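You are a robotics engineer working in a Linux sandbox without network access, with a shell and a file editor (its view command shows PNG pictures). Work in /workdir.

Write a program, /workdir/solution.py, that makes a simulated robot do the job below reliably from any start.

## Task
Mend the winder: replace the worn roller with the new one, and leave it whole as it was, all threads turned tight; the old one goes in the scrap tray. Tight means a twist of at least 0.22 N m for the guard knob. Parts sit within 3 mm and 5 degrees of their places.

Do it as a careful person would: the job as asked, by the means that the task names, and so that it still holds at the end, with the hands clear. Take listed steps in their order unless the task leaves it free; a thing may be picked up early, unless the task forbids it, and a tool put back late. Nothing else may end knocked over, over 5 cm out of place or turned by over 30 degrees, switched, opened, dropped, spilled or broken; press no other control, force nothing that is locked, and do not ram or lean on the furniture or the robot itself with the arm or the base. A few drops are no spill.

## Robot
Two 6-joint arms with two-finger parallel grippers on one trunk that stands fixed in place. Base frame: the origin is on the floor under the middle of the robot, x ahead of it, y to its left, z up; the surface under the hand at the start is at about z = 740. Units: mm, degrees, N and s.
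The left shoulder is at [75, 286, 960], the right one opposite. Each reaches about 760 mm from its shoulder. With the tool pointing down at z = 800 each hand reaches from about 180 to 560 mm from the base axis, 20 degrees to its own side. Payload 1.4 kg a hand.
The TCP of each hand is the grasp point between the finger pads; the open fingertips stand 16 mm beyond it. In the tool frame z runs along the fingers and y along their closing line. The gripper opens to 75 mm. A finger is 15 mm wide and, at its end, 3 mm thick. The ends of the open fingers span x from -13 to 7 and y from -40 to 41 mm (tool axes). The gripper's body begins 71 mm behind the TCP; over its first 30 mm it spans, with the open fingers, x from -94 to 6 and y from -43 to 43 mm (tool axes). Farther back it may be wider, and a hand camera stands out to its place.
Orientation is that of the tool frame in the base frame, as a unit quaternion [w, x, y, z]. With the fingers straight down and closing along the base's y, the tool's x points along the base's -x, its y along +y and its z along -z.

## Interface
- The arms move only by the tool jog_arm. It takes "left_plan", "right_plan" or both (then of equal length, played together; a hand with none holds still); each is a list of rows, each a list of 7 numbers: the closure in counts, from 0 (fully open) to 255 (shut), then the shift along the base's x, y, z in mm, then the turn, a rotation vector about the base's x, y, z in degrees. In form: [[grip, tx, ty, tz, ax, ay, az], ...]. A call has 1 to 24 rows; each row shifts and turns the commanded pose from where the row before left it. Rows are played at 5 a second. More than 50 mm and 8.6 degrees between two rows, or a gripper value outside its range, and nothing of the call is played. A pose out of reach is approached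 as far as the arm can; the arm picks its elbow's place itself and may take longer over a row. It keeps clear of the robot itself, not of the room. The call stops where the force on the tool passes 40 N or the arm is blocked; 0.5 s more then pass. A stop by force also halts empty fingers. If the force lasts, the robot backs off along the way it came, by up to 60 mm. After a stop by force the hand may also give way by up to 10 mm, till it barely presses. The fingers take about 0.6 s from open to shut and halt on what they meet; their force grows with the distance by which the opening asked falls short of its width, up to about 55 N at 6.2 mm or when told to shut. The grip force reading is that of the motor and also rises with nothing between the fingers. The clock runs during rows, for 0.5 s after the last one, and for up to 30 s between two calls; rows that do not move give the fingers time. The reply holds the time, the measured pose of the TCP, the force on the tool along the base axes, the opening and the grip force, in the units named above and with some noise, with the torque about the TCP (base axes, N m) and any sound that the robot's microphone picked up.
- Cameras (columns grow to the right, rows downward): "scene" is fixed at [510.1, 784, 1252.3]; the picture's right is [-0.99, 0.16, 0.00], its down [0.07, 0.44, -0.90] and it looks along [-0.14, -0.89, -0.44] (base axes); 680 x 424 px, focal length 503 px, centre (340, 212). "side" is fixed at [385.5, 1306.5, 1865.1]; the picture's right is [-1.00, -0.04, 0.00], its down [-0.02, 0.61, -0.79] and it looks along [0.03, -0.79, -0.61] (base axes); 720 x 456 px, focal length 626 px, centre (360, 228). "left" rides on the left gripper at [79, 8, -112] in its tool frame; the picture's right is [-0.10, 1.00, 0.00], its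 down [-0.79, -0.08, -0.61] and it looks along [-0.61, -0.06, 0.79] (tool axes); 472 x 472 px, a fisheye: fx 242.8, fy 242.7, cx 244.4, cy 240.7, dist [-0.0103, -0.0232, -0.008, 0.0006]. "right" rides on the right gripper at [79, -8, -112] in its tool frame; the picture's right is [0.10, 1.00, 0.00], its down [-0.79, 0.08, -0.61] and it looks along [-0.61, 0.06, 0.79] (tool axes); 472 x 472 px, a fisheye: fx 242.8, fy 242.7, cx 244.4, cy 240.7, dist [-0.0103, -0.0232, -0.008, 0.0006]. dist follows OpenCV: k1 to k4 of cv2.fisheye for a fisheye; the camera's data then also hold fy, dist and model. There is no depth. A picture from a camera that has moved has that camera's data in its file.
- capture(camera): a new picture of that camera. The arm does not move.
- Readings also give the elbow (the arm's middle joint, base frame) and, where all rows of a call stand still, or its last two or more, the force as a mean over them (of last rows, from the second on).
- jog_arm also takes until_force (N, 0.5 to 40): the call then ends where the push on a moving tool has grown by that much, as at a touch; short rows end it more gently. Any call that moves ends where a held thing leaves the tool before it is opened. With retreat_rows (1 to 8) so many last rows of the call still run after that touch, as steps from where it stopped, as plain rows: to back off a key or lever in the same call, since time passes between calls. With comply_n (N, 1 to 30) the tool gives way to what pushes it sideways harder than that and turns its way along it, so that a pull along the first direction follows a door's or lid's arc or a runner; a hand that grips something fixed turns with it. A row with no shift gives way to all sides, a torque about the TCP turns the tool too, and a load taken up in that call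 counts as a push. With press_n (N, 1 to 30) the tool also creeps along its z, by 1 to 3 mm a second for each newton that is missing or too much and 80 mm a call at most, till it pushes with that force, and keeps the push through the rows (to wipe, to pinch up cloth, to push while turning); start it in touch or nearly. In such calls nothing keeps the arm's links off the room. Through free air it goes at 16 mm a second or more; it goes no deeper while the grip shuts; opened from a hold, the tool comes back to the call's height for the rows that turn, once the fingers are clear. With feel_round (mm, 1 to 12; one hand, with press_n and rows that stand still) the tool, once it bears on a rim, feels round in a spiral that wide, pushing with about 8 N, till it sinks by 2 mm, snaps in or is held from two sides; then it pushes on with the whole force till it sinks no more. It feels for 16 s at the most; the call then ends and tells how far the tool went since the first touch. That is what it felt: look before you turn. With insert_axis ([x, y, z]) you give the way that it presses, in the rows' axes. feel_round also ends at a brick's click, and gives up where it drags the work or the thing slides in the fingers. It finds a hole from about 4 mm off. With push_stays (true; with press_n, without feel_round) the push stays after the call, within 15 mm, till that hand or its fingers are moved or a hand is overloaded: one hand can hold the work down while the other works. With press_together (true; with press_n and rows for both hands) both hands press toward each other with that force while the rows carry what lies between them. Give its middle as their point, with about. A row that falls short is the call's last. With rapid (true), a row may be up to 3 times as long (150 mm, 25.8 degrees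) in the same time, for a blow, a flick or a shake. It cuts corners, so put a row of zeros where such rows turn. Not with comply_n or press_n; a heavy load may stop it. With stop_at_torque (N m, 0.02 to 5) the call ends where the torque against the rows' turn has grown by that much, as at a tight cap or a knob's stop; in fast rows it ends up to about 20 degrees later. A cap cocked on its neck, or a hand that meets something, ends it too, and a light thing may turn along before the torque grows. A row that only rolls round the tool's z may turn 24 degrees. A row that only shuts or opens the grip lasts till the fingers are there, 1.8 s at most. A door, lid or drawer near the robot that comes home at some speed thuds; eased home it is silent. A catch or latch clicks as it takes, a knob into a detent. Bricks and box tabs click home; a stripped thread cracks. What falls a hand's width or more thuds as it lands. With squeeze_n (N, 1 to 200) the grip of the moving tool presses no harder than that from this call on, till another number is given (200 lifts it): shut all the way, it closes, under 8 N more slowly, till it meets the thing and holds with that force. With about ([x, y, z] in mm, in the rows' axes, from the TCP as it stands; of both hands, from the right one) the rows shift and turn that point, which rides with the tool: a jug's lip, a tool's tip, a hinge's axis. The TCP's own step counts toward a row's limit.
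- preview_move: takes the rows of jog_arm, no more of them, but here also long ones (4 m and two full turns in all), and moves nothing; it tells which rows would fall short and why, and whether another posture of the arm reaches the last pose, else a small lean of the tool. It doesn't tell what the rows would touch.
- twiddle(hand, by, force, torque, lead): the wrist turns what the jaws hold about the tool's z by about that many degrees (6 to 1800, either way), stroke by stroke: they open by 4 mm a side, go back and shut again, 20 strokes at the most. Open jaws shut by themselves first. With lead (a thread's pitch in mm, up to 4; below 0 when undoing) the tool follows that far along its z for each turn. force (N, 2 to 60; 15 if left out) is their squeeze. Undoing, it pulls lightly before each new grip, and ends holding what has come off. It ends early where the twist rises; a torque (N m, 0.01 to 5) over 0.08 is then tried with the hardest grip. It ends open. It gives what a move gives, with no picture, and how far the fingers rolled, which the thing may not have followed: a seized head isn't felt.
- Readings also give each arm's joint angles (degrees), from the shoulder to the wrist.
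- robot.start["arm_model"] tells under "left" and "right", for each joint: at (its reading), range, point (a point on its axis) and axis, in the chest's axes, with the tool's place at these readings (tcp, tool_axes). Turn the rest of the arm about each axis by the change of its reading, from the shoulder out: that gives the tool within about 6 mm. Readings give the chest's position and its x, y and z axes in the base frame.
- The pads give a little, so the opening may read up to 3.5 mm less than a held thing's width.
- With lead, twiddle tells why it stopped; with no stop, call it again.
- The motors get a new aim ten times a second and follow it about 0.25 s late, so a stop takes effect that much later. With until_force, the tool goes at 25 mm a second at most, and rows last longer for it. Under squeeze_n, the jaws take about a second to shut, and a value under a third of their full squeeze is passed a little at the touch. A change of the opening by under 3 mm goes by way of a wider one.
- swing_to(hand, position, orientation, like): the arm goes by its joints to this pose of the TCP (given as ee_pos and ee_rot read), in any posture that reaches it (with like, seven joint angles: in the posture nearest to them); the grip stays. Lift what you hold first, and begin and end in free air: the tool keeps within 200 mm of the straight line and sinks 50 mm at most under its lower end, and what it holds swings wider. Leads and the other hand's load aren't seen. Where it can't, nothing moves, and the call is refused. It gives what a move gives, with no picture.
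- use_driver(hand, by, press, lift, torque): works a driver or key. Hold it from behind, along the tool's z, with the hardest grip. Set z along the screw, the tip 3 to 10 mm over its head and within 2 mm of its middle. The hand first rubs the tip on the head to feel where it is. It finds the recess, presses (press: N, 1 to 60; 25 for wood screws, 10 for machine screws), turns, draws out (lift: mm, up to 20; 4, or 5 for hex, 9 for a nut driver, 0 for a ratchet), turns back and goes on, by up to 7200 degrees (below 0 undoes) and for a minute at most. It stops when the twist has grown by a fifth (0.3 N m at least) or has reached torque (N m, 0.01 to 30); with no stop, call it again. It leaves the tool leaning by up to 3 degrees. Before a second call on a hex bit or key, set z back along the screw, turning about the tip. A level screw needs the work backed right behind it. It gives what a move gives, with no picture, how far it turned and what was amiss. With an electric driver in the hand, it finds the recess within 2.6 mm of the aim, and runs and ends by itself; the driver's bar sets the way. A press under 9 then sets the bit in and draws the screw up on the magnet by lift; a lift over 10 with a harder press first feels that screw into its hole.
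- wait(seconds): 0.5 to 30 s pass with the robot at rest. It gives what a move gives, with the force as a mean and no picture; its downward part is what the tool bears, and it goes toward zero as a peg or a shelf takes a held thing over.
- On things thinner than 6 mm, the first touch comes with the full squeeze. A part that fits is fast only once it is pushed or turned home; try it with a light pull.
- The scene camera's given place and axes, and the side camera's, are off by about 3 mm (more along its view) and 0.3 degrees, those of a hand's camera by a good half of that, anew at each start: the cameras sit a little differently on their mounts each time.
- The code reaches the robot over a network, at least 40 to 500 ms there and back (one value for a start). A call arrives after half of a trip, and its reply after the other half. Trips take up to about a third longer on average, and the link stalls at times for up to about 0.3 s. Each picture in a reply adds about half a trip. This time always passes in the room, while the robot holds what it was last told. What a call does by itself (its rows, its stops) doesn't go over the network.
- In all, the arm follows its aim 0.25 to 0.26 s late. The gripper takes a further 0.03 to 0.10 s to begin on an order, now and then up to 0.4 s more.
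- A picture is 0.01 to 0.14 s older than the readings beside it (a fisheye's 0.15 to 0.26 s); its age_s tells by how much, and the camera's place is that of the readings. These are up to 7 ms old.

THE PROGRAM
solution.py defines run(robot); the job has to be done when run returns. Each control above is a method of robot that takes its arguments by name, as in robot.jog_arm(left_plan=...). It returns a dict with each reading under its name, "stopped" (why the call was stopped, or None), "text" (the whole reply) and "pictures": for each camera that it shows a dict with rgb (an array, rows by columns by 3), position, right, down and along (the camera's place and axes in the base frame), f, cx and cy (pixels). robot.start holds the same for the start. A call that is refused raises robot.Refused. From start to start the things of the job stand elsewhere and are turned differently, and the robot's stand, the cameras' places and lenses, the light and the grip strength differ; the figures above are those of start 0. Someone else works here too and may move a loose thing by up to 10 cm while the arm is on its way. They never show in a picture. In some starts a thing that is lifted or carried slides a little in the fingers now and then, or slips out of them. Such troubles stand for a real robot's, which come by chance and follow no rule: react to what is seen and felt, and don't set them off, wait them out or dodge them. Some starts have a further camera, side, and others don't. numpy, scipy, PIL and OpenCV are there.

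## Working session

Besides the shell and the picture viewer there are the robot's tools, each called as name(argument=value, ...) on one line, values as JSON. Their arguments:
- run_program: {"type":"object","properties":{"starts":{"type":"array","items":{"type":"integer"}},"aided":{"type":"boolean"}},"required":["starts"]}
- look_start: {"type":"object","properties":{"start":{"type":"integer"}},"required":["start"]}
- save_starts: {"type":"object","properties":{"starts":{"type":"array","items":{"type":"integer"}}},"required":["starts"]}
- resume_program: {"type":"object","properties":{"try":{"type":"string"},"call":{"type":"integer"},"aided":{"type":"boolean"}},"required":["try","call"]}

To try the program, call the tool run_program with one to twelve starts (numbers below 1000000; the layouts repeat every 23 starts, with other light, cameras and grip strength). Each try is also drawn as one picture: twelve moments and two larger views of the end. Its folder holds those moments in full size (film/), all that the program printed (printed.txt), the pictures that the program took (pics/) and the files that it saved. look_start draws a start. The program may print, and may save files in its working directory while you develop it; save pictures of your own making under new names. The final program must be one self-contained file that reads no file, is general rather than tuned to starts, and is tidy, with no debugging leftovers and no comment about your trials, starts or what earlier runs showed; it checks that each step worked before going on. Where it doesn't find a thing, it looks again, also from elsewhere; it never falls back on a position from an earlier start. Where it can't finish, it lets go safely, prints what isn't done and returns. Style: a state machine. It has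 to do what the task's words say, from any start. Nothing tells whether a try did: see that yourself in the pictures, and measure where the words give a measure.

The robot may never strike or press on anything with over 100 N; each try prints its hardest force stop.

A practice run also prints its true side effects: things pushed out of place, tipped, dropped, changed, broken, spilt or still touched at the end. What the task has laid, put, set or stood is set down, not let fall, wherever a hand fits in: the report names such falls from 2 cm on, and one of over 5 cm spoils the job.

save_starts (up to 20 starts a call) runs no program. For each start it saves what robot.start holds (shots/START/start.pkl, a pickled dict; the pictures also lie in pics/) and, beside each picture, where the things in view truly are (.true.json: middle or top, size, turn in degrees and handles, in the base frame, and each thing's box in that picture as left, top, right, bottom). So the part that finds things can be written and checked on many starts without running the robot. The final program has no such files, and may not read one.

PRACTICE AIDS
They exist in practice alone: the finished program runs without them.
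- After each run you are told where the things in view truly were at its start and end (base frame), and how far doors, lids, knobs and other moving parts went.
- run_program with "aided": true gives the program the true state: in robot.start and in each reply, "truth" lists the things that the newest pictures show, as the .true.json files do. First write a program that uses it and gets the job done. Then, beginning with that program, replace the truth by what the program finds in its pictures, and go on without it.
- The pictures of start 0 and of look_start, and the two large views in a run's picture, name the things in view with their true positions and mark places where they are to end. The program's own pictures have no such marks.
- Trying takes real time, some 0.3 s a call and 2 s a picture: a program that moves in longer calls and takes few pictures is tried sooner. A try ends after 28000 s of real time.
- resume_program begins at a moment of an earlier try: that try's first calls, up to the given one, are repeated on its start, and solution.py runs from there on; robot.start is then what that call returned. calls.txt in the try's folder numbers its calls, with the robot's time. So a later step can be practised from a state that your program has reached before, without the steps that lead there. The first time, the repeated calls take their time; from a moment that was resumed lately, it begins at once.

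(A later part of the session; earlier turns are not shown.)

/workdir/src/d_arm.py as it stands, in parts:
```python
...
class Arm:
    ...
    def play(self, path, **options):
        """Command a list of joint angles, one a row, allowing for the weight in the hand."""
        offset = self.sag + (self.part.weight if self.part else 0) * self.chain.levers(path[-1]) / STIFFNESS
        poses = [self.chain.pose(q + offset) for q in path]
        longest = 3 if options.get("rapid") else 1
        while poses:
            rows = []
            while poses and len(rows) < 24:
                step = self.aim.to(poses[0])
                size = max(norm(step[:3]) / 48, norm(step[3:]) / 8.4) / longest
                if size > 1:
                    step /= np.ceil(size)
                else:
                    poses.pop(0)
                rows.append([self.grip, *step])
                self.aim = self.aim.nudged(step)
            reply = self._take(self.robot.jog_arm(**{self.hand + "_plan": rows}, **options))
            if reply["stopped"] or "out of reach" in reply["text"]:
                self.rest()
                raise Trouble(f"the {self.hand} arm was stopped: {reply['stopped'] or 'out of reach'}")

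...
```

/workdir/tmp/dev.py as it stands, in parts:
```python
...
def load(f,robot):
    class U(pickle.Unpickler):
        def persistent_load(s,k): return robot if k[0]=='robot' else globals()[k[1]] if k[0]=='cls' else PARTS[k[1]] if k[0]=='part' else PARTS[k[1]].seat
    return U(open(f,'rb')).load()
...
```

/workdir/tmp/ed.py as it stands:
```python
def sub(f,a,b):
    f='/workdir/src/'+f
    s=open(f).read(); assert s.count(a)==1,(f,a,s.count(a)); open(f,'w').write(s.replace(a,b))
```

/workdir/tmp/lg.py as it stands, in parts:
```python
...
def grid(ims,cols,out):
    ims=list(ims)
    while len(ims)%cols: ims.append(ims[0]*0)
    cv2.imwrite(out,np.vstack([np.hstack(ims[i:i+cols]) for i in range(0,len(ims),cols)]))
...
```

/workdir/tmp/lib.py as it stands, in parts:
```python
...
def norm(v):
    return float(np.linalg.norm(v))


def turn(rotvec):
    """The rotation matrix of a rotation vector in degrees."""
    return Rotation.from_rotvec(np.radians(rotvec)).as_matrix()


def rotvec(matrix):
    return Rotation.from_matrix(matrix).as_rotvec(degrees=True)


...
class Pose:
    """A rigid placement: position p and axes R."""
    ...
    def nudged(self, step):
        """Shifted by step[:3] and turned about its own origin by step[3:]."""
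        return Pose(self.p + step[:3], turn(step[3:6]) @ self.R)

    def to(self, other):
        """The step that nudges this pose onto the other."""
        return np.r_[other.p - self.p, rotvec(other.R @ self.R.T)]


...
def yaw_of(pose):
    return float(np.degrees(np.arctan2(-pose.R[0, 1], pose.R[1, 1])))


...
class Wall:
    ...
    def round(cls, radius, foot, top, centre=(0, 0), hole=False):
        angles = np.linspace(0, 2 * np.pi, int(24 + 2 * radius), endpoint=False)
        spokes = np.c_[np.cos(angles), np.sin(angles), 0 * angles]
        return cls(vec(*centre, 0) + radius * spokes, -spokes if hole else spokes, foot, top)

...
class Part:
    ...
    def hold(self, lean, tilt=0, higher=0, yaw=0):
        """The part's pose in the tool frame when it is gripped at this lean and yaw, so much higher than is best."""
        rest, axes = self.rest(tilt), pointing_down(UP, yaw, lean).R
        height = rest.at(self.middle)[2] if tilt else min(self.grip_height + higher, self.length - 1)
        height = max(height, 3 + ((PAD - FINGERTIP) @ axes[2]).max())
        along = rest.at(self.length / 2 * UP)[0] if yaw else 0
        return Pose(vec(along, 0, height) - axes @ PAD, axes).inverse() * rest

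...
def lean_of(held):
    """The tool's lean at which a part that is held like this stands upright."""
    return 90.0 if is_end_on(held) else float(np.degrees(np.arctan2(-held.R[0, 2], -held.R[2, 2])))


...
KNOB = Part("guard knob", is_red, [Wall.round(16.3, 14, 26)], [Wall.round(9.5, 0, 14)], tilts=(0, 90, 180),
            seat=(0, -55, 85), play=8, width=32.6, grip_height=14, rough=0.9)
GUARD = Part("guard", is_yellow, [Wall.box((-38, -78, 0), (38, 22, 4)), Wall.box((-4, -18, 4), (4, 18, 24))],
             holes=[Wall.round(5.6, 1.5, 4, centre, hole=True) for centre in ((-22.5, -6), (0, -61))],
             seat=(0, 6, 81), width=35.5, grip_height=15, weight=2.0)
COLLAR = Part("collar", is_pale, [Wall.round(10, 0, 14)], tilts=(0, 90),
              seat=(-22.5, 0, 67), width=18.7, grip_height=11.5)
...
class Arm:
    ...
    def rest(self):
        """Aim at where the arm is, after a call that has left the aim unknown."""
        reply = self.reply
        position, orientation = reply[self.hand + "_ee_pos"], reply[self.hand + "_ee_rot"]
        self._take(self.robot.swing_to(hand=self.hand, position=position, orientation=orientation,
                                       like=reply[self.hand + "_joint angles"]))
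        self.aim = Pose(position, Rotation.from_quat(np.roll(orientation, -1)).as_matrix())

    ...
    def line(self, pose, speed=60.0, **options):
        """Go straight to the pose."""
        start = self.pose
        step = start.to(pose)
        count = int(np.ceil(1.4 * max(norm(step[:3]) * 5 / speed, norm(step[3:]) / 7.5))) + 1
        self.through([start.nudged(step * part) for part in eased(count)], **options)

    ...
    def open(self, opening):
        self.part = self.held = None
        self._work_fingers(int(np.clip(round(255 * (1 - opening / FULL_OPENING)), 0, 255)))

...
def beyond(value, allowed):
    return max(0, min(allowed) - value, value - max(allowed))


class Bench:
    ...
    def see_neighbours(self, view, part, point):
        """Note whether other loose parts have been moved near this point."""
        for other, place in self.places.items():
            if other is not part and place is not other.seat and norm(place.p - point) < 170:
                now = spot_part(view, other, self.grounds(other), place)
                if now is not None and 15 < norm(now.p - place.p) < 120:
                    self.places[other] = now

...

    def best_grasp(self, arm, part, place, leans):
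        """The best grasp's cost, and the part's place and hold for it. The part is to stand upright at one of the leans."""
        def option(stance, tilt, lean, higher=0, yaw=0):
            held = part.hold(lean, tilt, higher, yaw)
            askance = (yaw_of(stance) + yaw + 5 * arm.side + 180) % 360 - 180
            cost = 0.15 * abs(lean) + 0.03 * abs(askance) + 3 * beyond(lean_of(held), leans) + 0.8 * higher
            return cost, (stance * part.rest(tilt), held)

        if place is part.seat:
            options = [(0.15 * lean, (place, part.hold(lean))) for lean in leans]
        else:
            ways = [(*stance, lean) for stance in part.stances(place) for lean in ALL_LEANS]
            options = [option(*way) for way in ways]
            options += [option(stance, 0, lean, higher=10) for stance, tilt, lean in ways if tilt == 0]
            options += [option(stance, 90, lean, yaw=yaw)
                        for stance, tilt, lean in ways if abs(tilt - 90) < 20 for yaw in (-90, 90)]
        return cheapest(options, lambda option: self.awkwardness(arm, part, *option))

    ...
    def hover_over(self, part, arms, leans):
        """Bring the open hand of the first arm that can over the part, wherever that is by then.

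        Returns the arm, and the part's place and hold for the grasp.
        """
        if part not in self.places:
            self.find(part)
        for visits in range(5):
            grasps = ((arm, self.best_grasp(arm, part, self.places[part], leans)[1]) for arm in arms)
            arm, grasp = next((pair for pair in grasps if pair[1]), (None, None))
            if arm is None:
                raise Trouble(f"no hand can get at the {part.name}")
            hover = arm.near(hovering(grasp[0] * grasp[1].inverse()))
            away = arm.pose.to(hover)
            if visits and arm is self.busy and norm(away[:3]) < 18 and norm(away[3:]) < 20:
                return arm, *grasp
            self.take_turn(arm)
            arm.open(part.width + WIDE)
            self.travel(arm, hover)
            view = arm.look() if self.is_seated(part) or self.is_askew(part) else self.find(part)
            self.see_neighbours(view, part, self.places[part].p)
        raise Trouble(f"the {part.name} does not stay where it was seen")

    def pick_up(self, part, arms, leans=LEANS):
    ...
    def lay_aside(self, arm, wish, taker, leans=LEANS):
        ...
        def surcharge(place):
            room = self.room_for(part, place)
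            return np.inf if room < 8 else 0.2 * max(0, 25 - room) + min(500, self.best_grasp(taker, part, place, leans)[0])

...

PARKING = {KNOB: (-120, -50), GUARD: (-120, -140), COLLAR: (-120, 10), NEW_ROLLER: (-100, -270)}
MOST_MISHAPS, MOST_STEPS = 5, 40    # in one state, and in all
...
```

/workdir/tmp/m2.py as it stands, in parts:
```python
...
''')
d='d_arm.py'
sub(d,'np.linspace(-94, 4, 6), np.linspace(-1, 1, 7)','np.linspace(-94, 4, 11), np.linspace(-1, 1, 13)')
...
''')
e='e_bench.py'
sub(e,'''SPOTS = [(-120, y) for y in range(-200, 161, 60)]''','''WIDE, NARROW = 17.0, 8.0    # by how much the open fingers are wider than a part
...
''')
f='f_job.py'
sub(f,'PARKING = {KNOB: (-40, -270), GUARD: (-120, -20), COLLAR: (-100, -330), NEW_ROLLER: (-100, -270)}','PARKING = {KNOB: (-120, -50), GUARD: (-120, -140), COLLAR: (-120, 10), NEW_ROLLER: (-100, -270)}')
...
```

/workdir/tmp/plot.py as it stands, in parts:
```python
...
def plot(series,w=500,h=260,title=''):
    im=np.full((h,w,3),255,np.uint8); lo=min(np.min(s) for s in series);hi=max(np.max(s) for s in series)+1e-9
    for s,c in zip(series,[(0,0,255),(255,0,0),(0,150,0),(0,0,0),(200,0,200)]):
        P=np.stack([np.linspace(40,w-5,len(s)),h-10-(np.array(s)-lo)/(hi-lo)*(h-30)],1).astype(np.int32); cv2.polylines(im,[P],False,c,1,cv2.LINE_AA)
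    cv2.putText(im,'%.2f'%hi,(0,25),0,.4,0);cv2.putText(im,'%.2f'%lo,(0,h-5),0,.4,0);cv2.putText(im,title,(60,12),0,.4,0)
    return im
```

```bash
cd /workdir/tmp && cat src 2>/dev/null; cat ../src/[a-x]_*.py > lib.py; python - <<'E'
import pickle,numpy as np
np.set_printoptions(precision=2,suppress=True,linewidth=200)
P=pickle.load(open('../runs/030_start60/plays.pkl','rb'))
for p in P:
    if 335<=p['call']<=385 :
        print(p['call'],p['who'][0][:6],p['who'][1][:6],'want',(p['path'][-1]-p['q0']),'miss',p['q']-p['path'][-1],'sag',p['sag'],'z',round(p['pose'][2],1))
for p in P[::40]: print(p['call'],p['hand'],p['q'],p['lag'],p['sag'])
E
```

```text
335 follow swing want [ 0.   -7.32 -5.23 12.55  0.   -0.  ] miss [-0.22 -0.38  0.2  -0.57 -0.09 -0.  ] sag [ 0.   -0.44  0.93 -1.    0.04  0.21] z 111.4
336 follow swing want [ 11.28  39.78 -70.36  32.86   2.36  10.58] miss [-0.09  0.51 -1.21  0.47  0.05  0.02] sag [ 0.   -0.38  0.9  -0.91  0.04  0.21] z 138.4
338 follow throug want [-0.06 -0.01  2.84 -2.76 -0.22 -0.03] miss [ 0.1  -0.   -2.14  0.57 -0.29 -0.07] sag [ 0.02 -0.46  0.99 -0.98  0.04  0.21] z 135.1
340 _nudge trim want [ 0.    0.    2.63 -0.88  0.44  0.  ] miss [ 0.09 -0.01 -1.73  0.38  0.26  0.1 ] sag [ 0.02 -0.46  0.99 -0.98  0.04  0.21] z 131.3
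341 _nudge trim want [ 0.    0.    1.77 -0.43  0.    0.  ] miss [-0.04 -0.   -1.13  0.01 -0.09 -0.  ] sag [ 0.02 -0.46  1.   -1.   -0.    0.21] z 128.5
342 _nudge trim want [0.  0.  1.1 0.  0.  0. ] miss [-0.05 -0.01 -0.34  0.12  0.02 -0.01] sag [ 0.02 -0.46  1.   -1.   -0.    0.21] z 124.9
343 _nudge trim want [0.   0.   0.26 0.   0.   0.42] miss [-0.03 -0.01 -0.3   0.01 -0.02 -0.11] sag [ 0.02 -0.46  1.   -1.   -0.    0.21] z 125.2
344 _nudge trim want [0.   0.   0.31 0.   0.   0.23] miss [-0.02 -0.01 -0.32 -0.01  0.01 -0.03] sag [ 0.02 -0.46  1.   -1.   -0.    0.23] z 125.3
345 _nudge trim want [0.   0.   0.33 0.   0.   0.  ] miss [ 0.05  0.01 -0.35  0.06  0.02  0.  ] sag [ 0.02 -0.46  1.   -1.   -0.    0.23] z 125.3
346 _nudge trim want [0.  0.  0.3 0.  0.  0. ] miss [-0.01  0.02 -0.52  0.02 -0.03  0.01] sag [ 0.02 -0.46  1.   -1.   -0.    0.23] z 126.2
347 _nudge trim want [0.  0.  0.5 0.  0.  0. ] miss [ 0.01 -0.01 -0.51  0.09 -0.    0.  ] sag [ 0.02 -0.46  1.   -1.   -0.    0.23] z 126.3
348 _nudge trim want [0.   0.   0.43 0.   0.   0.  ] miss [-0.   -0.03 -0.41 -0.01  0.    0.  ] sag [ 0.02 -0.46  1.   -1.   -0.    0.23] z 126.4
349 _nudge trim want [0.   0.   0.44 0.   0.   0.  ] miss [ 0.02 -0.01 -0.42  0.02  0.03 -0.01] sag [ 0.02 -0.46  1.   -1.   -0.    0.23] z 126.4
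350 _nudge dip want [0.   1.16 0.   0.   0.   0.  ] miss [-0.02  0.39 -0.64  0.29  0.01 -0.  ] sag [ 0.02 -0.46  1.   -1.   -0.    0.23] z 116.3
352 _nudge trim want [ 0.    0.    0.    0.    0.   -0.26] miss [ 0.04 -0.02 -1.64  0.59 -0.01 -0.05] sag [ 0.02 -0.46  1.   -1.   -0.    0.23] z 123.8
353 _nudge trim want [ 0.    0.    1.55 -0.48  0.    0.  ] miss [-0.01  0.04 -1.08  0.21  0.    0.01] sag [ 0.02 -0.46  1.   -1.   -0.    0.24] z 121.3
354 _nudge trim want [0.   0.   0.85 0.   0.   0.  ] miss [ 0.05  0.02 -0.78  0.05 -0.02  0.01] sag [ 0.02 -0.46  1.   -1.   -0.    0.24] z 120.8
355 _nudge trim want [ 0.    0.    0.69  0.    0.   -0.34] miss [ 0.01  0.04 -1.04  0.35  0.03  0.03] sag [ 0.02 -0.46  1.   -1.   -0.    0.24] z 122.1
356 _nudge trim want [ 0.    0.    1.16 -0.5   0.    0.  ] miss [-0.    0.04 -1.29  0.41  0.   -0.  ] sag [ 0.02 -0.46  1.   -1.   -0.    0.23] z 122.3
357 _nudge trim want [0.   0.   0.88 0.   0.   0.  ] miss [ 0.02 -0.   -0.9   0.08 -0.01  0.  ] sag [ 0.02 -0.46  1.   -1.   -0.    0.23] z 122.4
358 _nudge trim want [ 0.    0.    1.25 -0.47  0.   -0.26] miss [ 0.02  0.   -1.14  0.28 -0.01  0.06] sag [ 0.02 -0.46  1.   -1.   -0.    0.23] z 121.9
359 _nudge trim want [0.   0.   0.88 0.   0.   0.  ] miss [ 0.01 -0.05 -0.47  0.07 -0.    0.  ] sag [ 0.02 -0.46  1.   -1.   -0.    0.22] z 120.5
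360 _nudge trim want [0.   0.   0.48 0.   0.33 0.63] miss [ 0.    0.02 -0.55  0.13 -0.13 -0.03] sag [ 0.02 -0.46  1.   -1.   -0.    0.22] z 120.6
361 _nudge trim want [ 0.    0.    0.85 -0.51  0.   -0.45] miss [ 0.   -0.01 -0.58 -0.11 -0.    0.05] sag [ 0.02 -0.46  1.   -1.    0.02  0.23] z 119.6
362 _nudge dip want [0.   1.89 0.   0.   0.   0.  ] miss [-0.03 -1.01 -1.05  0.45  0.01  0.  ] sag [ 0.02 -0.46  1.   -0.98  0.02  0.22] z 116.8
363 follow throug want [-0.    0.25 -4.43  4.18 -0.   -0.  ] miss [-0.07  0.94 -3.01  1.19 -0.01 -0.  ] sag [ 0.02 -0.46  1.   -0.98  0.02  0.22] z 139.8
365 follow throug want [-0.13 -3.71 10.22 -6.14 -0.65 -0.01] miss [ 0.01  0.55 -0.82  0.12 -0.35  0.01] sag [ 0.02 -0.46  1.   -0.98  0.02  0.22] z 124.4
367 _nudge trim want [0.   0.   0.   0.42 0.43 0.  ] miss [-0.01  0.04 -0.81  0.71 -0.22 -0.  ] sag [ 0.02 -0.46  1.   -0.98  0.02  0.22] z 127.6
368 _nudge trim want [ 0.    0.    0.99 -0.88  0.   -0.38] miss [ 0.04 -0.01 -2.3   0.87 -0.01  0.09] sag [ 0.02 -0.46  1.   -1.    0.05  0.22] z 133.8
369 _nudge trim want [ 0.    0.    2.32 -0.84  0.24  0.  ] miss [ 0.1   0.01 -0.49 -0.03 -0.04 -0.  ] sag [ 0.02 -0.46  1.   -1.    0.05  0.21] z 125.4
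370 _nudge trim want [0.   0.   0.5  0.   0.4  0.31] miss [ 0.   -0.02 -0.53  0.28  0.1   0.29] sag [ 0.02 -0.46  1.   -1.    0.06  0.21] z 125.7
371 _nudge trim want [ 0.    0.    0.    0.    0.   -0.34] miss [ 0.01  0.04 -1.09  0.18  0.1   0.04] sag [ 0.02 -0.46  1.   -1.    0.04  0.16] z 130.4
372 _nudge trim want [0.   0.   1.25 0.   0.   0.53] miss [-0.02  0.02 -1.25  0.48  0.01 -0.13] sag [ 0.02 -0.46  1.   -1.    0.04  0.16] z 130.1
373 _nudge trim want [ 0.    0.    1.52 -0.8   0.    0.  ] miss [ 0.03 -0.   -1.3   0.32 -0.01 -0.  ] sag [ 0.02 -0.46  1.   -1.    0.04  0.18] z 129.2
374 _nudge trim want [0. 0. 1. 0. 0. 0.] miss [ 0.02  0.01 -1.01  0.19 -0.01  0.  ] sag [ 0.02 -0.46  1.   -1.    0.04  0.18] z 129.1
375 _nudge trim want [ 0.    0.    1.29 -0.53  0.   -0.28] miss [ 0.02 -0.03 -0.9  -0.05  0.03  0.07] sag [ 0.02 -0.46  1.   -1.    0.04  0.18] z 127.6
376 _nudge trim want [0.   0.   0.96 0.   0.   0.  ] miss [-0.03  0.06 -1.37  0.6  -0.02  0.01] sag [ 0.02 -0.46  1.   -0.99  0.04  0.17] z 128.9
377 _nudge dip want [0.   1.45 0.   0.   0.   0.  ] miss [-0.15  0.5  -1.09  0.28 -0.08 -0.  ] sag [ 0.02 -0.46  1.   -0.99  0.04  0.17] z 117.3
379 _nudge trim want [ 0.    0.    0.    0.67 -0.41  0.  ] miss [ 0.02 -0.   -1.4   1.03 -0.29  0.  ] sag [ 0.02 -0.46  1.   -0.99  0.04  0.17] z 123.6
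380 _nudge trim want [ 0.    0.    1.51 -1.09  0.34  0.  ] miss [-0.01  0.11 -2.1   0.59 -0.04  0.  ] sag [ 0.02 -0.46  1.   -1.    0.09  0.17] z 125.5
381 _nudge trim want [0.   0.   1.51 0.   0.   0.  ] miss [ 0.07 -0.03 -1.3   0.52  0.01 -0.  ] sag [ 0.02 -0.46  1.   -1.    0.09  0.17] z 124.7
382 _nudge trim want [ 0.    0.    1.75 -1.04  0.   -0.52] miss [ 0.02 -0.01 -1.25  0.34 -0.01 -0.28] sag [ 0.02 -0.46  1.   -1.    0.09  0.17] z 122.6
383 _nudge trim want [0.   0.   0.98 0.   0.3  0.96] miss [-0.1  -0.06 -0.98  0.04  0.2  -0.06] sag [ 0.02 -0.46  1.   -1.    0.09  0.21] z 123.1
384 _nudge trim want [ 0.    0.    0.97  0.   -0.51  0.  ] miss [ 0.03  0.03 -0.88  0.26 -0.2   0.01] sag [ 0.02 -0.46  1.   -1.    0.06  0.22] z 122.4
385 _nudge trim want [ 0.    0.    1.23 -0.72  0.   -0.72] miss [ 0.08  0.05 -0.92 -0.1   0.01  0.03] sag [ 0.02 -0.46  1.   -1.    0.09  0.22] z 120.6
4 left [ 8.5  17.85 98.37 53.94 91.6   9.2 ] [0.58 1.52 1.09 1.   0.9  0.9 ] [0. 0. 0. 0. 0. 0.]
76 right [21.14 51.63 59.4  69.58 94.49 79.2 ] [0.54 1.84 1.04 0.89 0.93 1.  ] [ 0.   -0.14 -0.08  0.04 -0.03  0.01]
142 right [ 41.13  44.2   95.36  31.77  86.69 -20.3 ] [0.58 1.67 0.95 1.02 0.92 1.09] [ 0.1  -0.23  0.12 -0.25 -0.02  0.14]
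215 right [ 35.32  35.17  89.95  31.27 106.39  30.  ] [0.58 1.9  0.77 0.92 1.02 1.05] [ 0.07 -0.5   0.36 -0.47  0.11  0.18]
274 right [ -3.3   26.89 117.9   28.15  89.8   -5.2 ] [0.61 1.33 0.75 1.09 1.08 1.1 ] [-0.01 -0.45  0.53 -0.68  0.01  0.15]
335 right [ 19.91  15.2  117.35  34.55  95.    18.6 ] [0.6  1.37 0.77 0.87 1.11 0.99] [ 0.   -0.44  0.93 -1.    0.04  0.21]
381 right [31.17 58.12 43.8  68.18 97.21 29.3 ] [0.62 1.88 1.61 1.18 1.06 1.04] [ 0.02 -0.46  1.   -1.    0.09  0.17]
426 right [31.18 57.03 44.68 67.35 97.21 29.  ] [0.62 1.72 1.61 1.39 0.98 0.85] [ 0.02 -0.75  1.   -1.    0.11  0.15]
470 right [31.11 57.9  46.08 65.08 97.   29.6 ] [0.62 1.95 1.6  1.32 0.99 1.01] [ 0.02 -0.85  1.   -1.    0.12  0.28]
525 right [31.03 55.64 46.2  66.07 96.99 29.  ] [0.61 1.88 1.19 1.25 0.95 0.96] [ 0.02 -0.7   1.   -1.    0.1   0.25]
569 right [30.95 54.95 49.79 63.25 97.02 29.  ] [0.61 2.12 1.62 1.5  0.91 0.91] [ 0.02 -0.88  1.   -1.    0.11  0.24]
614 right [30.88 55.41 46.98 65.77 96.61 29.3 ] [0.61 2.24 1.62 1.5  0.92 0.88] [ 0.02 -0.97  1.   -1.    0.12  0.33]
660 right [30.81 55.49 46.76 65.76 97.   28.5 ] [0.61 2.36 1.62 1.5  0.91 0.93] [ 0.02 -1.    1.   -1.    0.13  0.35]
713 right [30.95 57.   43.45 68.93 96.52 29.2 ] [0.56 2.27 1.41 1.38 0.91 0.9 ] [ 0.07 -0.7   1.   -1.    0.11  0.39]
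757 right [30.74 54.48 50.27 63.07 95.79 28.71] [0.56 2.5  1.62 1.5  0.91 0.95] [ 0.07 -0.87  1.   -1.    0.11  0.31]
802 right [31.07 58.01 41.26 70.84 96.41 28.8 ] [0.56 2.55 1.6  1.5  0.89 0.86] [ 0.07 -0.92  1.   -1.    0.13  0.38]
859 right [31.19 54.55 50.95 62.71 96.9  28.51] [0.55 2.55 1.4  1.31 0.89 1.02] [ 0.06 -0.64  0.63 -0.6   0.11  0.21]
922 right [ 27.67  49.47  62.9   68.95  84.31 -93.21] [0.68 2.3  1.49 1.13 1.35 1.25] [-0.03 -0.4   0.11 -0.09 -0.18  0.2 ]
```

```bash
cd /workdir/tmp && python - <<'E'
import pickle,numpy as np,glob
np.set_printoptions(precision=2,suppress=True,linewidth=200)
for d in sorted(glob.glob('../runs/030_*')):
    P=[p for p in pickle.load(open(d+'/plays.pkl','rb')) if p['hand']=='right']
    print(d[-7:],*[f"{p['call']}:{p['sag'][1:4]}" for p in P[30::45][:7]])
C=pickle.load(open('../runs/030_start60/calls.pkl','rb'))
print(C[100][4]['text'])
print(C[100][3])
E
```

```text
start27 61:[-0.04 -0.23  0.1 ] 137:[-0.32 -0.19 -0.16] 240:[-0.53  0.11 -0.38] 319:[-0.27  0.06 -0.14] 378:[-0.09  0.26 -0.23] 429:[-0.08  0.26 -0.27] 509:[-0.05 -0.39 -0.19]
start39 60:[-0.06 -0.03 -0.04] 132:[ 0.12 -0.15 -0.11] 233:[-0.01 -0.29 -0.04] 295:[-0.07 -0.37  0.16] 369:[-0.07 -0.46  0.3 ]
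start43 59:[-0.08 -0.02  0.01] 130:[-0.34 -0.03  0.08] 225:[-0.8   0.26 -0.05] 284:[-0.74  0.15 -0.11] 353:[-0.97  0.3  -0.03]
start44 64:[-0.09 -0.02 -0.01] 139:[-0.16  0.39 -0.72] 293:[-0.06  0.48 -0.94]
start45 60:[-0.15  0.08 -0.12] 136:[-0.35  0.12 -0.08] 238:[-0.54  0.46 -0.3 ] 304:[-0.49  0.53 -0.23] 379:[-0.47  0.36 -0.07]
start50 59:[-0.03 -0.17  0.11] 131:[-0.08 -0.43  0.09] 234:[-0.64  0.07 -0.47] 299:[-0.74  0.66 -0.22] 362:[-0.8   0.62 -0.27] 444:[-0.8   0.73 -0.37]
start54 60:[-0.1  -0.07 -0.  ] 134:[ 0.2  -0.48  0.03] 235:[-0.14 -0.3  -0.21] 305:[-0.12  0.04 -0.34] 380:[-0.17  0.13 -0.43]
start57 59:[-0.02  0.09  0.01] 131:[-0.17 -0.01 -0.04] 240:[-0.38 -0.13 -0.14] 313:[-0.24 -0.31  0.22]
start58 64:[-0.07 -0.07  0.  ] 138:[-0.26  0.37 -0.63] 236:[-0.7   0.88 -1.  ] 294:[-0.61  1.   -1.  ] 370:[-0.67  0.8  -0.69]
start59 61:[-0.15  0.02 -0.03] 133:[ 0.28 -0.4  -0.28] 236:[-0.11 -0.06 -0.57] 302:[-0.16  0.47 -0.72] 379:[-0.16  0.32 -0.52] 462:[-0.21  0.16 -0.35]
start60 62:[-0.14 -0.08  0.04] 138:[-0.18  0.19 -0.24] 234:[-0.5   0.32 -0.51] 301:[-0.59  0.91 -0.87] 365:[-0.46  1.   -0.98] 415:[-0.76  1.   -1.  ] 466:[-0.86  1.   -0.95]
start63 59:[-0.03  0.05  0.  ] 132:[-0.29  0.73 -0.6 ] 232:[-0.77  0.74 -0.45] 298:[-0.63  1.   -0.38] 379:[-0.74  0.74 -0.23]
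t: 278.5
left_ee_pos: [301.6, 383.3, 960.5]
left_ee_rot: [0.093, -0.005, 0.996, 0.013]
left_ft_force: [0.5, 0.0, -0.1]
left_moment: [-0.01, 0.04, 0.02]
left_finger_gap: 75.0
left_grip_force: 0.1
left_joint angles: [-17.3, -4.2, 0.0, 112.1, 61.4, 88.4, -16.6]
left_elbow: [61.3, 300.0, 1221.1]
right_ee_pos: [366.1, -189.2, 849.8]
right_ee_rot: [0.12, -0.013, 0.993, 0.0]
right_ft_force: [1.2, -0.4, -0.9]
right_moment: [-0.01, 0.04, 0.0]
right_finger_gap: 35.7
right_grip_force: 30.7
right_joint angles: [19.8, 15.5, 0.0, 116.8, 34.7, 94.5, 17.9]
right_elbow: [146.4, -269.1, 1213.6]
right joints allow a turn about the tool's z of: [100.0, -140.0]
chest position: [-0.2, -0.1, 960.1]
chest axes: [[1.0, 0.0, 0.0], [0.0, 1.0, 0.0], [0.0, 0.0, 1.0]]
{'right_plan': [[255, np.float64(4.404534667593623), np.float64(-0.5301769806899017), np.float64(11.454734198552387), np.float64(1.350128767120215), np.float64(-1.093683594423719), np.float64(0.5930733355942702)], [255, np.float64(-0.495598909893431), np.float64(-3.9296391243905475), np.float64(2.8238263719656516), np.float64(0.28078171904904775), np.float64(-0.2573316284679603), np.float64(0.15348402128846503)], [255, np.float64(-2.419122328363244), np.float64(-6.542838569309765), np.float64(0.0061811414391286235), np.float64(-0.03937263248794974), np.float64(0.021817205483726936), np.float64(-0.0043664310335505534)], [255, np.float64(-3.9302643756753355), np.float64(-9.142794943252966), np.float64(-0.2801023332388013), np.float64(-0.053983743693427934), np.float64(0.03053844422309441), np.float64(-0.005847768432645522)], [255, np.float64(-5.730652563608146), np.float64(-11.341734995330853), np.float64(-0.7963030826966815), np.float64(-0.06553719182586262), np.float64(0.03804918217559267), np.float64(-0.006894862371583604)], [255, np.float64(-7.743145657353011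), np.float64(-13.079188083307145), np.float64(-1.5137799715771507), np.float64(-0.0739596843949681), np.float64(0.044224227009223), np.float64(-0.0075291891026349235)], [255, np.float64(-9.814435731157005), np.float64(-14.284389628082153), np.float64(-2.3663599936044193), np.float64(-0.07920418554689485), np.float64(0.04886394452827089), np.float64(-0.007788635689951683)], [255, np.float64(-11.740113332564022), np.float64(-14.897909598899957), np.float64(-3.2592388655804143), np.float64(-0.08127867038326925), np.float64(0.05173920461136842), np.float64(-0.007720604982661513)], [255, np.float64(-13.292058086066334), np.float64(-14.887887197758943), np.float64(-4.079826837839505), np.float64(-0.08026312150225683), np.float64(0.05263973277665146), np.float64(-0.00737567849076195)], [255, np.float64(-14.245931685286223), np.float64(-14.257899107774676), np.float64(-4.710041440358509), np.float64(-0.07630896694828532), np.float64(0.05141691098051064), np.float64(-0.006802154386876967)], [255, np.float64(-14.405797151693207), np.float64(-13.045321595440583), np.float64(-5.038951931314614), np.float64(-0.06961974429339102), np.float64(0.04801087194563218), np.float64(-0.006041654262758982)], [255, np.float64(-13.623167522299866), np.float64(-11.31095152075224), np.float64(-4.974538593470584), np.float64(-0.06041639988642236), np.float64(0.042453860296775434), np.float64(-0.005125862612100528)], [255, np.float64(-11.809098660160544), np.float64(-9.122251916764696), np.float64(-4.453658311071649), np.float64(-0.04889390998028445), np.float64(0.034847116811666634), np.float64(-0.004074304947671542)], [255, np.float64(-8.940005906766487), np.float64(-6.533603055235005), np.float64(-3.449997635604632), np.float64(-0.03517686684177586), np.float64(0.02531586106599161), np.float64(-0.0028928737224780832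)], [255, np.float64(-5.060253002037996), np.float64(-3.5673395100204743), np.float64(-1.9806567397166646), np.float64(-0.019280311036288873), np.float64(0.013954742477026421), np.float64(-0.0015725828051298323)], [255, np.float64(0.0), np.float64(0.0), np.float64(0.0), np.float64(6.715698967533552e-17), np.float64(-1.5673705597460562e-15), np.float64(-8.322123085558802e-17)], [255, np.float64(-1.0387489241753087), np.float64(1.236890762479959), np.float64(-4.134156133438296), np.float64(-1.0355877653454981), np.float64(1.0182899983976847), np.float64(-0.7787649800326003)]]}
```

```bash
cd /workdir/tmp && cat > dr.py <<'E'
from lib import *
import pickle,glob,sys
import matplotlib; matplotlib.use('Agg'); import matplotlib.pyplot as plt
np.set_printoptions(precision=2,suppress=True,linewidth=200)
runs=sys.argv[1:]
fig,ax=plt.subplots(len(runs),2,figsize=(16,3.2*len(runs)),squeeze=False)
for r,a in zip(runs,ax):
    C=pickle.load(open(f'../runs/{r}/calls.pkl','rb')); aim=None; out=[]; st=None
    for n,state,name,k,rep in C:
        if name=='swing_to' and k['hand']=='right': aim=Pose(k['position'],Rotation.from_quat(np.roll(k['orientation'],-1)).as_matrix())
        if name=='jog_arm' and 'right_plan' in k:
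            for row in k['right_plan']: aim=aim.nudged(np.array(row[1:],float))
            m=Pose(rep['right_ee_pos'],Rotation.from_quat(np.roll(rep['right_ee_rot'],-1)).as_matrix())
            out.append([n,*aim.to(m)])
        if state!=st: st=state; a[0].axvline(n,c='k',lw=.5); a[1].axvline(n,c='k',lw=.5)
    o=np.array(out)
    for j,c in enumerate('rgb'):
        a[0].plot(o[:,0],o[:,1+j],c+'.',ms=3); a[1].plot(o[:,0],o[:,4+j],c+'.',ms=3)
    a[0].set_ylim(-15,15); a[1].set_ylim(-3,3); a[0].grid(); a[1].grid(); a[0].set_title(r)
plt.tight_layout(); plt.savefig('o.png',dpi=70)
E
python dr.py 030_start60 030_start63 030_start58 030_start39 2>&1 | tail -3
```

```text
    import matplotlib; matplotlib.use('Agg'); import matplotlib.pyplot as plt
    ^^^^^^^^^^^^^^^^^
ModuleNotFoundError: No module named 'matplotlib'
```

```bash
cd /workdir/tmp && cat > dr.py <<'E'
from lib import *
import pickle,glob,sys
np.set_printoptions(precision=2,suppress=True,linewidth=200)
runs=sys.argv[1:]
H=200; img=np.full((H*len(runs),1400,3),255,np.uint8)
for i,r in enumerate(runs):
    C=pickle.load(open(f'../runs/{r}/calls.pkl','rb')); aim=None; st=None
    y0=H*i+H//2
    for x0 in (0,700):
        cv2.line(img,(x0,y0),(x0+690,y0),(0,0,0)); 
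        for s in (-1,1): cv2.line(img,(x0,y0+s*60),(x0+690,y0+s*60),(200,200,200))
    for n,state,name,k,rep in C:
        x=int(n*0.7) if C[-1][0]>690 else n
        if name=='swing_to' and k['hand']=='right': aim=Pose(k['position'],Rotation.from_quat(np.roll(k['orientation'],-1)).as_matrix())
        if name=='jog_arm' and 'right_plan' in k:
            for row in k['right_plan']: aim=aim.nudged(np.array(row[1:],float))
            m=Pose(rep['right_ee_pos'],Rotation.from_quat(np.roll(rep['right_ee_rot'],-1)).as_matrix())
            d=aim.to(m)
            for j,c in enumerate(((0,0,255),(0,160,0),(255,0,0))):
                cv2.circle(img,(x,int(y0-np.clip(d[j]*6,-98,98))),1,c,-1); cv2.circle(img,(700+x,int(y0-np.clip(d[3+j]*30,-98,98))),1,c,-1)
        if state!=st:
            st=state
            for x0 in (0,700): cv2.line(img,(x0+x,H*i),(x0+x,H*i+H),(220,220,220))
cv2.imwrite('o.png',img)
E
python dr.py 030_start60 030_start63 030_start58 030_start39 2>&1 | tail -3
```

```text
(no output)
```

View /workdir/tmp/o.png

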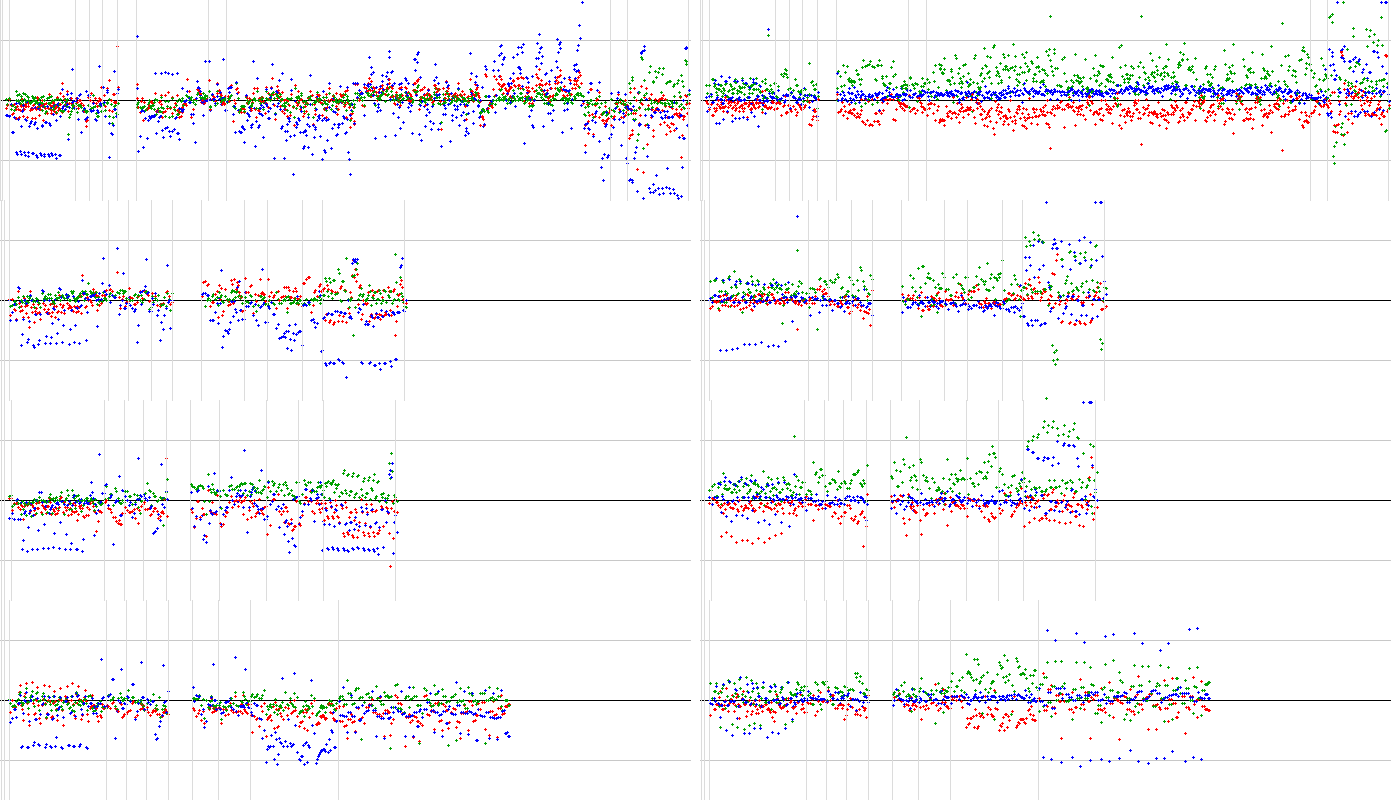

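```bash
cd /workdir/tmp && cat > dr2.py <<'E'
from lib import *
import pickle,glob,sys
np.set_printoptions(precision=2,suppress=True,linewidth=200)
data=[]
for d in sorted(glob.glob('../runs/030_*')):
    C=pickle.load(open(d+'/calls.pkl','rb')); 
    for n,state,name,k,rep in C:
        if name=='swing_to' and k['hand']=='right':
            aim=np.array(k['position'],float); e={q:np.zeros(3) for q in (0.01,0.1,0.05,0.2,0.25)}; cnt=0
        if name=='jog_arm' and 'right_plan' in k:
            rows=np.array(k['right_plan'],float)[:,1:4]; aim=aim+rows.sum(0); cnt+=1
            for q in e: e[q]=e[q]+(np.round(rows/q)*q-rows).sum(0)
            if state not in ('tighten_knob','take_off_knob'): data.append((np.array(rep['right_ee_pos'])-aim,dict(e),cnt,d[-7:]))
D=np.array([x[0] for x in data])
for q in data[0][1]:
    E=np.array([x[1][q] for x in data])
    print(q,[ (round(np.corrcoef(D[:,j],E[:,j])[0,1],2),round(np.polyfit(E[:,j],D[:,j],1)[0],2)) for j in range(3)],E.std(0))
for r in sorted({x[3] for x in data}):
    X=[x for x in data if x[3]==r]
    print(r,*[np.median([x[0] for x in X[i:i+50]],axis=0) for i in range(0,min(len(X),350),50)])
E
python dr2.py
```

```text
0.01 [(np.float64(0.04), np.float64(1.01)), (np.float64(-0.23), np.float64(-3.2)), (np.float64(0.07), np.float64(2.82))] [0.11 0.13 0.09]
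0.1 [(np.float64(0.48), np.float64(0.83)), (np.float64(0.55), np.float64(0.88)), (np.float64(0.48), np.float64(1.0))] [1.53 1.16 1.84]
0.05 [(np.float64(-0.28), np.float64(-0.92)), (np.float64(-0.3), np.float64(-0.78)), (np.float64(-0.18), np.float64(-1.13))] [0.81 0.71 0.6 ]
0.2 [(np.float64(-0.11), np.float64(-0.14)), (np.float64(-0.19), np.float64(-0.18)), (np.float64(0.06), np.float64(0.06))] [2.12 1.97 3.67]
0.25 [(np.float64(0.12), np.float64(0.08)), (np.float64(-0.16), np.float64(-0.13)), (np.float64(0.22), np.float64(0.12))] [4.15 2.38 6.92]
start27 [-2.86 -0.29 -2.94] [-1.89  1.58 -2.18] [-0.9   0.45 -1.17] [-2.33  0.56 -5.96] [-2.57  0.57 -4.62] [-0.68 -0.83 -2.89]
start39 [-1.76 -0.14 -0.3 ] [-1.88 -0.46 -1.23] [-2.6  -1.11 -7.74] [-2.35  0.24 -2.66] [-2.47 -0.19 -2.06] [-1.91 -0.05 -2.77]
start43 [-0.24 -1.6  -3.21] [ 0.42 -1.11 -4.51] [-0.65 -1.79 -5.54] [-0.11 -1.33 -5.82]
start44 [-1.88  1.45  1.13] [-2.53  1.83  1.37] [-1.82  2.56  1.77] [-1.36  2.52  1.23]
start45 [-0.48 -0.11 -1.74] [ 0.32 -0.23 -1.76] [ 0.3   0.1  -1.38]
start50 [-1.47 -0.37 -2.83] [-2.9   1.29 -4.38] [ 0.03  2.04 -3.82] [-0.45  1.7  -3.09]
start54 [-2.57 -1.81 -0.78] [-1.92 -1.14 -1.43] [-1.65 -1.08 -2.79] [-0.85  0.02  0.33]
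start57 [-0.69 -1.38 -2.32] [-1.57 -1.62 -2.96] [-2.45 -1.74 -5.44]
start58 [-1.9   0.5  -0.12] [-1.81  1.78 -0.78] [-1.6   1.83 -1.41] [-2.05 -0.18 -5.44]
start59 [-2.09 -3.06 -0.56] [-1.89 -2.42 -1.13] [-1.52 -1.52 -0.67]
start60 [-0.19 -1.19 -1.54] [-0.86 -1.1  -2.73] [-0.02  0.17  0.08] [-0.2  -0.11 -2.42] [-0.35 -0.22 -3.91] [-0.37 -0.27 -3.25] [1.56 0.75 2.21]
start63 [ 0.52  0.54 -0.41] [ 0.89  0.16 -1.51] [ 0.66 -0.16 -4.61]
```

```bash
cd /workdir/tmp && cat > dr3.py <<'E'
from lib import *
import pickle,glob,sys
np.set_printoptions(precision=2,suppress=True,linewidth=200)
data=[]; Q=(0.001,0.01,0.1,0.05)
for d in sorted(glob.glob('../runs/030_*')):
    C=pickle.load(open(d+'/calls.pkl','rb')); 
    for n,state,name,k,rep in C:
        if name=='swing_to' and k['hand']=='right':
            R0=Rotation.from_quat(np.roll(k['orientation'],-1)).as_matrix(); e={q:R0 for q in Q}; R=R0
        if name=='jog_arm' and 'right_plan' in k:
            rows=np.array(k['right_plan'],float)[:,4:]
            for M in turn(rows): R=M@R
            for q in e:
                for M in turn(np.round(rows/q)*q): e[q]=M@e[q]
            m=Rotation.from_quat(np.roll(rep['right_ee_rot'],-1)).as_matrix()
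            if state not in ('tighten_knob','take_off_knob','fit_knob'): data.append((rotvec(m@R.T),{q:rotvec(e[q]@R.T) for q in e}))
D=np.array([x[0] for x in data])
for q in Q:
    E=np.array([x[1][q] for x in data])
    print(q,[ (float(round(np.corrcoef(D[:,j],E[:,j])[0,1],2)),float(round(np.polyfit(E[:,j],D[:,j],1)[0],2))) for j in range(3)],E.std(0))
E
python dr3.py
```

```text
0.001 [(-0.12, -3.47), (0.07, 3.37), (-0.23, -5.93)] [0.01 0.01 0.01]
0.01 [(0.27, 0.58), (0.2, 0.71), (0.36, 1.06)] [0.14 0.13 0.1 ]
0.1 [(-0.11, -0.03), (0.07, 0.02), (-0.19, -0.07)] [1.11 1.33 0.81]
0.05 [(0.12, 0.07), (-0.06, -0.04), (0.16, 0.09)] [0.54 0.71 0.51]
```

```bash
cd /workdir/tmp && cat > m3.py <<'E'
from ed import sub
sub('d_arm.py','''                rows.append([self.grip, *step])
''','''                step = np.r_[step[:3].round(1), step[3:].round(2)]    # as the robot takes it
                rows.append([self.grip, *step])
''')
sub('e_bench.py','''    def best_grasp(self, arm, part, place, leans):
        """The best grasp's cost, and the part's place and hold for it. The part is to stand upright at one of the leans."""
        def option(stance, tilt, lean, higher=0, yaw=0):
            held = part.hold(lean, tilt, higher, yaw)
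            askance = (yaw_of(stance) + yaw + 5 * arm.side + 180) % 360 - 180
            cost = 0.15 * abs(lean) + 0.03 * abs(askance) + 3 * beyond(lean_of(held), leans) + 0.8 * higher
''','''    def best_grasp(self, arm, part, place, leans, settled=False):
        """The best grasp's cost, and the part's place and hold for it.

        The part is to stand upright at one of the leans. A hand that has `settled` over it is loath to turn.
        """
        usual, reluctance = (yaw_of(arm.pose), 0.2) if settled else (-5 * arm.side, 0.03)

        def option(stance, tilt, lean, higher=0, yaw=0):
            held = part.hold(lean, tilt, higher, yaw)
            askance = (yaw_of(stance) + yaw - usual + 180) % 360 - 180
            cost = 0.15 * abs(lean) + reluctance * abs(askance) + 3 * beyond(lean_of(held), leans) + 0.8 * higher
''')
sub('e_bench.py','''        for visits in range(5):
            grasps = ((arm, self.best_grasp(arm, part, self.places[part], leans)[1]) for arm in arms)
''','''        settled = None
        for _ in range(5):
            grasps = ((arm, self.best_grasp(arm, part, self.places[part], leans, arm is settled)[1]) for arm in arms)
''')
sub('e_bench.py','''            if visits and arm is self.busy and norm(away[:3]) < 18 and norm(away[3:]) < 20:''','''            if arm is settled and norm(away[:3]) < 18 and norm(away[3:]) < 20:''')
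sub('e_bench.py','''            self.see_neighbours(view, part, self.places[part].p)
        raise''','''            self.see_neighbours(view, part, self.places[part].p)
            settled = self.busy
        raise''')
sub('e_bench.py','0.2 * max(0, 25 - room) + min(500','0.2 * max(0, 45 - room) + min(500')
sub('f_job.py','PARKING = {KNOB: (-120, -50), GUARD: (-120, -140), COLLAR: (-120, 10),','PARKING = {KNOB: (-120, -50), GUARD: (-120, -170), COLLAR: (-120, 40),')
E
python m3.py && cat ../src/[a-x]_*.py > lib.py && time python p1.py
```

```text
0 [435 -50] [ -46 -284]|S-60,120,0|K[-120  -50]y90|G0l5c1[-120 -140]y-0|C0l-0c0[-120   40]y75|W0l-0c0[-120  100]y90|l:y-0l10c2 tray y-0 t0|r:y-0l-0c0|r:y-0l10c2|r:y-0l5c1|r:y-70l-0c3|15.0s
1 [ 485 -100] [ -73 -341]|S-60,120,0|K[-120  -50]y-75|G0l5c1[-120 -140]y-0|C0l-0c0[-120   40]y75|W0l-0c0[-120  100]y90|l:y-0l10c2 tray y-0 t0|r:y-0l-0c0|r:y-0l10c2|r:y-0l5c1|r:y-70l-0c3|14.3s
2 [ 435 -100] [ -57 -288]|S-60,120,0|K[-120  -50]y-75|G0l-0c0[-120 -140]y-0|C0l-0c0[-120   40]y75|W0l-0c0[-120  100]y90|l:y-0l10c2 tray y-0 t0|r:y-0l-0c0|r:y-0l10c2|r:y-0l5c1|r:y-70l-0c3|14.2s
3 [ 435 -150] [  44 -326]|S-60,120,0|K[-120  -50]y-75|G0l-0c0[-100 -270]y-0|C0l-0c0[-120   40]y75|W0l-0c0[-120  160]y75|l:y-0l10c2 tray y-0 t0|r:y-0l10c2|r:y-0l10c2|r:y-0l-0c0|r:y-70l-0c3|14.2s
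4 [ 485 -100] [97 69]|S-60,120,0|K[-120  -50]y-75|G0l5c1[-100 -270]y-0|C0l-0c0[-120   40]y75|W0l-0c0[-120  100]y90|l:y-0l10c2 tray y-0 t0|r:y-0l30c16|r:y-0l10c2|r:y-0l5c1|r:y-70l-0c3|15.3s
5 [ 485 -100] [ -34 -310]|S-60,120,0|K[-120  -50]y-75|G0l5c1[-120 -140]y-0|C0l-0c0[-120   40]y75|W0l-0c0[-120  100]y90|l:y-0l10c2 tray y-0 t0|r:y-0l-0c0|r:y-0l10c2|r:y-0l5c1|r:y-70l-0c3|13.9s
6 [ 485 -150] [-131 -277]|S-60,120,0|K[-120  -50]y-75|G0l5c1[-120 -140]y-0|C0l-0c0[-120   40]y75|W0l-0c0[-120  160]y75|l:y-0l10c2 tray y-0 t0|r:y-0l-0c0|r:y-0l10c2|r:y-0l5c1|r:y-70l-0c3|12.7s
7 [ 485 -150] [ -32 -275]|S-60,120,0|K[-120  -50]y-75|G0l5c1[-120 -140]y-0|C0l-0c0[-120   40]y75|W0l-0c0[-120  160]y75|l:y-0l10c2 tray y-0 t0|r:y-0l-0c0|r:y-0l10c2|r:y-0l5c1|r:y-70l-0c3|13.5s
8 [385 -50] [-119   62]|S-60,120,0|K[-120  -50]y90|G0l-0c0[ -40 -270]y-0|C0l-0c0[-120  160]y60|W0l-0c0[-120 -110]y90|l:y-100l15c6 tray y-0 t0|r:y80l-0c2|r:y60l-0c2|r:y-0l-0c0|r:y90l-0c3|55.7s
9 [435   0] [  -4 -280]|S-60,120,0|K[-120  -50]y90|G0l10c2[-100 -270]y-0|C0l5c1[-120   40]y60|W0l5c1[-120 -140]y-0|l:y-10l10c2 tray y-0 t0|r:y-0l5c1|r:y-0l10c2|r:y-0l10c2|r:y90l-0c3|37.8s
10 [435   0] [  46 -257]|S-60,120,0|K[-120  -50]y90|G0l10c2[-100 -270]y-0|C0l5c1[-120   40]y60|W0l5c1[-120 -140]y-0|l:y-10l10c2 tray y-0 t0|r:y-0l10c2|r:y-0l10c2|r:y-0l10c2|r:y90l-0c3|37.8s
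11 [485 -50] [  86 -335]|S-60,120,5|K[-120  -50]y-75|G0l15c2[-100 -270]y-0|C0l5c1[-120   40]y60|W0l5c1[-120  100]y90|l:y-0l10c2 tray y-0 t0|r:y-0l25c7|r:y-0l10c2|r:y-0l15c2|r:y-70l5c3|20.0s
12 [485 -50] [  93 -284]|S-60,120,5|K[-120  -50]y-75|G0l15c2[-100 -270]y-0|C0l5c1[-120   40]y60|W0l5c1[-120  100]y90|l:y-0l10c2 tray y-0 t0|r:y-0l25c9|r:y-0l10c2|r:y-0l15c2|r:y-70l5c3|20.5s
13 [435   0] [  61 -311]|S-60,120,0|K[-120  -50]y90|G0l10c2[-100 -270]y-0|C0l5c1[-120   40]y60|W0l5c1[-120 -140]y-0|l:y-10l10c2 tray y-0 t0|r:y-0l20c3|r:y-0l10c2|r:y-0l10c2|r:y90l-0c3|38.3s
14 [485 -50] [ 98 -35]|S-60,120,5|K[-120  -50]y-75|G0l15c2[-100 -270]y-0|C0l5c1[-120   40]y60|W0l5c1[-120  100]y90|l:y-0l10c2 tray y-0 t0|r:y-10l30c23|r:y-0l10c2|r:y-0l15c2|r:y-70l5c3|21.3s
15 [ 485 -100] [ -81 -362]|S-60,120,0|K[-120  -50]y-75|G0l5c1[-120 -140]y-0|C0l-0c0[-120   40]y75|W0l-0c0[-120  100]y90|l:y-0l10c2 tray y-0 t0|r:y-0l-0c0|r:y-0l10c2|r:y-0l5c1|r:y-70l-0c3|14.3s
16 [435 -50] [-101 -152]|S-60,120,0|K[-120  -50]y90|G0l5c1[-100 -270]y-0|C0l-0c0[-120   40]y75|W0l-0c0[-120  100]y90|l:y-0l10c2 tray y-0 t0|r:y-0l-0c0|r:y-0l10c2|r:y-0l5c1|r:y-70l-0c3|12.0s
17 [ 485 -150] [-142 -144]|S-60,120,0|K[-120  -50]y-75|G0l5c1[-100 -270]y-0|C0l-0c0[-120   40]y75|W0l-0c0[-120  160]y75|l:y-0l10c2 tray y-0 t0|r:y-0l-0c0|r:y-0l10c2|r:y-0l5c1|r:y-70l-0c3|11.5s
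18 [ 485 -150] [ -88 -282]|S-60,120,0|K[-120  -50]y-75|G0l5c1[-120 -140]y-0|C0l-0c0[-120   40]y75|W0l-0c0[-120  160]y75|l:y-0l10c2 tray y-0 t0|r:y-0l-0c0|r:y-0l10c2|r:y-0l5c1|r:y-70l-0c3|14.6s
19 [ 485 -100] [ -76 -279]|S-60,120,0|K[-120  -50]y-75|G0l5c1[-120 -140]y-0|C0l-0c0[-120   40]y75|W0l-0c0[-120  100]y90|l:y-0l10c2 tray y-0 t0|r:y-0l-0c0|r:y-0l10c2|r:y-0l5c1|r:y-70l-0c3|14.7s
20 [435 -50] [   3 -335]|S-60,120,0|K[-120  -50]y90|G0l5c1[-100 -270]y-0|C0l-0c0[-120   40]y75|W0l-0c0[-120  100]y90|l:y-0l10c2 tray y-0 t0|r:y-0l-0c0|r:y-0l10c2|r:y-0l5c1|r:y-70l-0c3|22.6s
21 [ 385 -150] [-136   -5]|S-60,120,0|K[-120  -80]y90|G0l-0c0[ -40 -270]y-0|C0l-0c0[-120   70]y75|W0l-0c0[-120  160]y75|l:y-80l-0c2 tray y-0 t0|r:y70l-0c4|r:y70l-0c2|r:y-0l-0c0|r:y90l-0c3|12.3s
22 [ 435 -150] [-138 -157]|S-60,120,0|K[-120  -50]y-75|G0l-0c0[-100 -270]y-0|C0l-0c0[-120   40]y75|W0l-0c0[-120  160]y75|l:y-0l10c2 tray y-0 t0|r:y10l-0c0|r:y-0l10c2|r:y-0l-0c0|r:y-70l-0c3|12.4s
real	7m39.874s
user	7m36.503s
sys	0m0.089s
```

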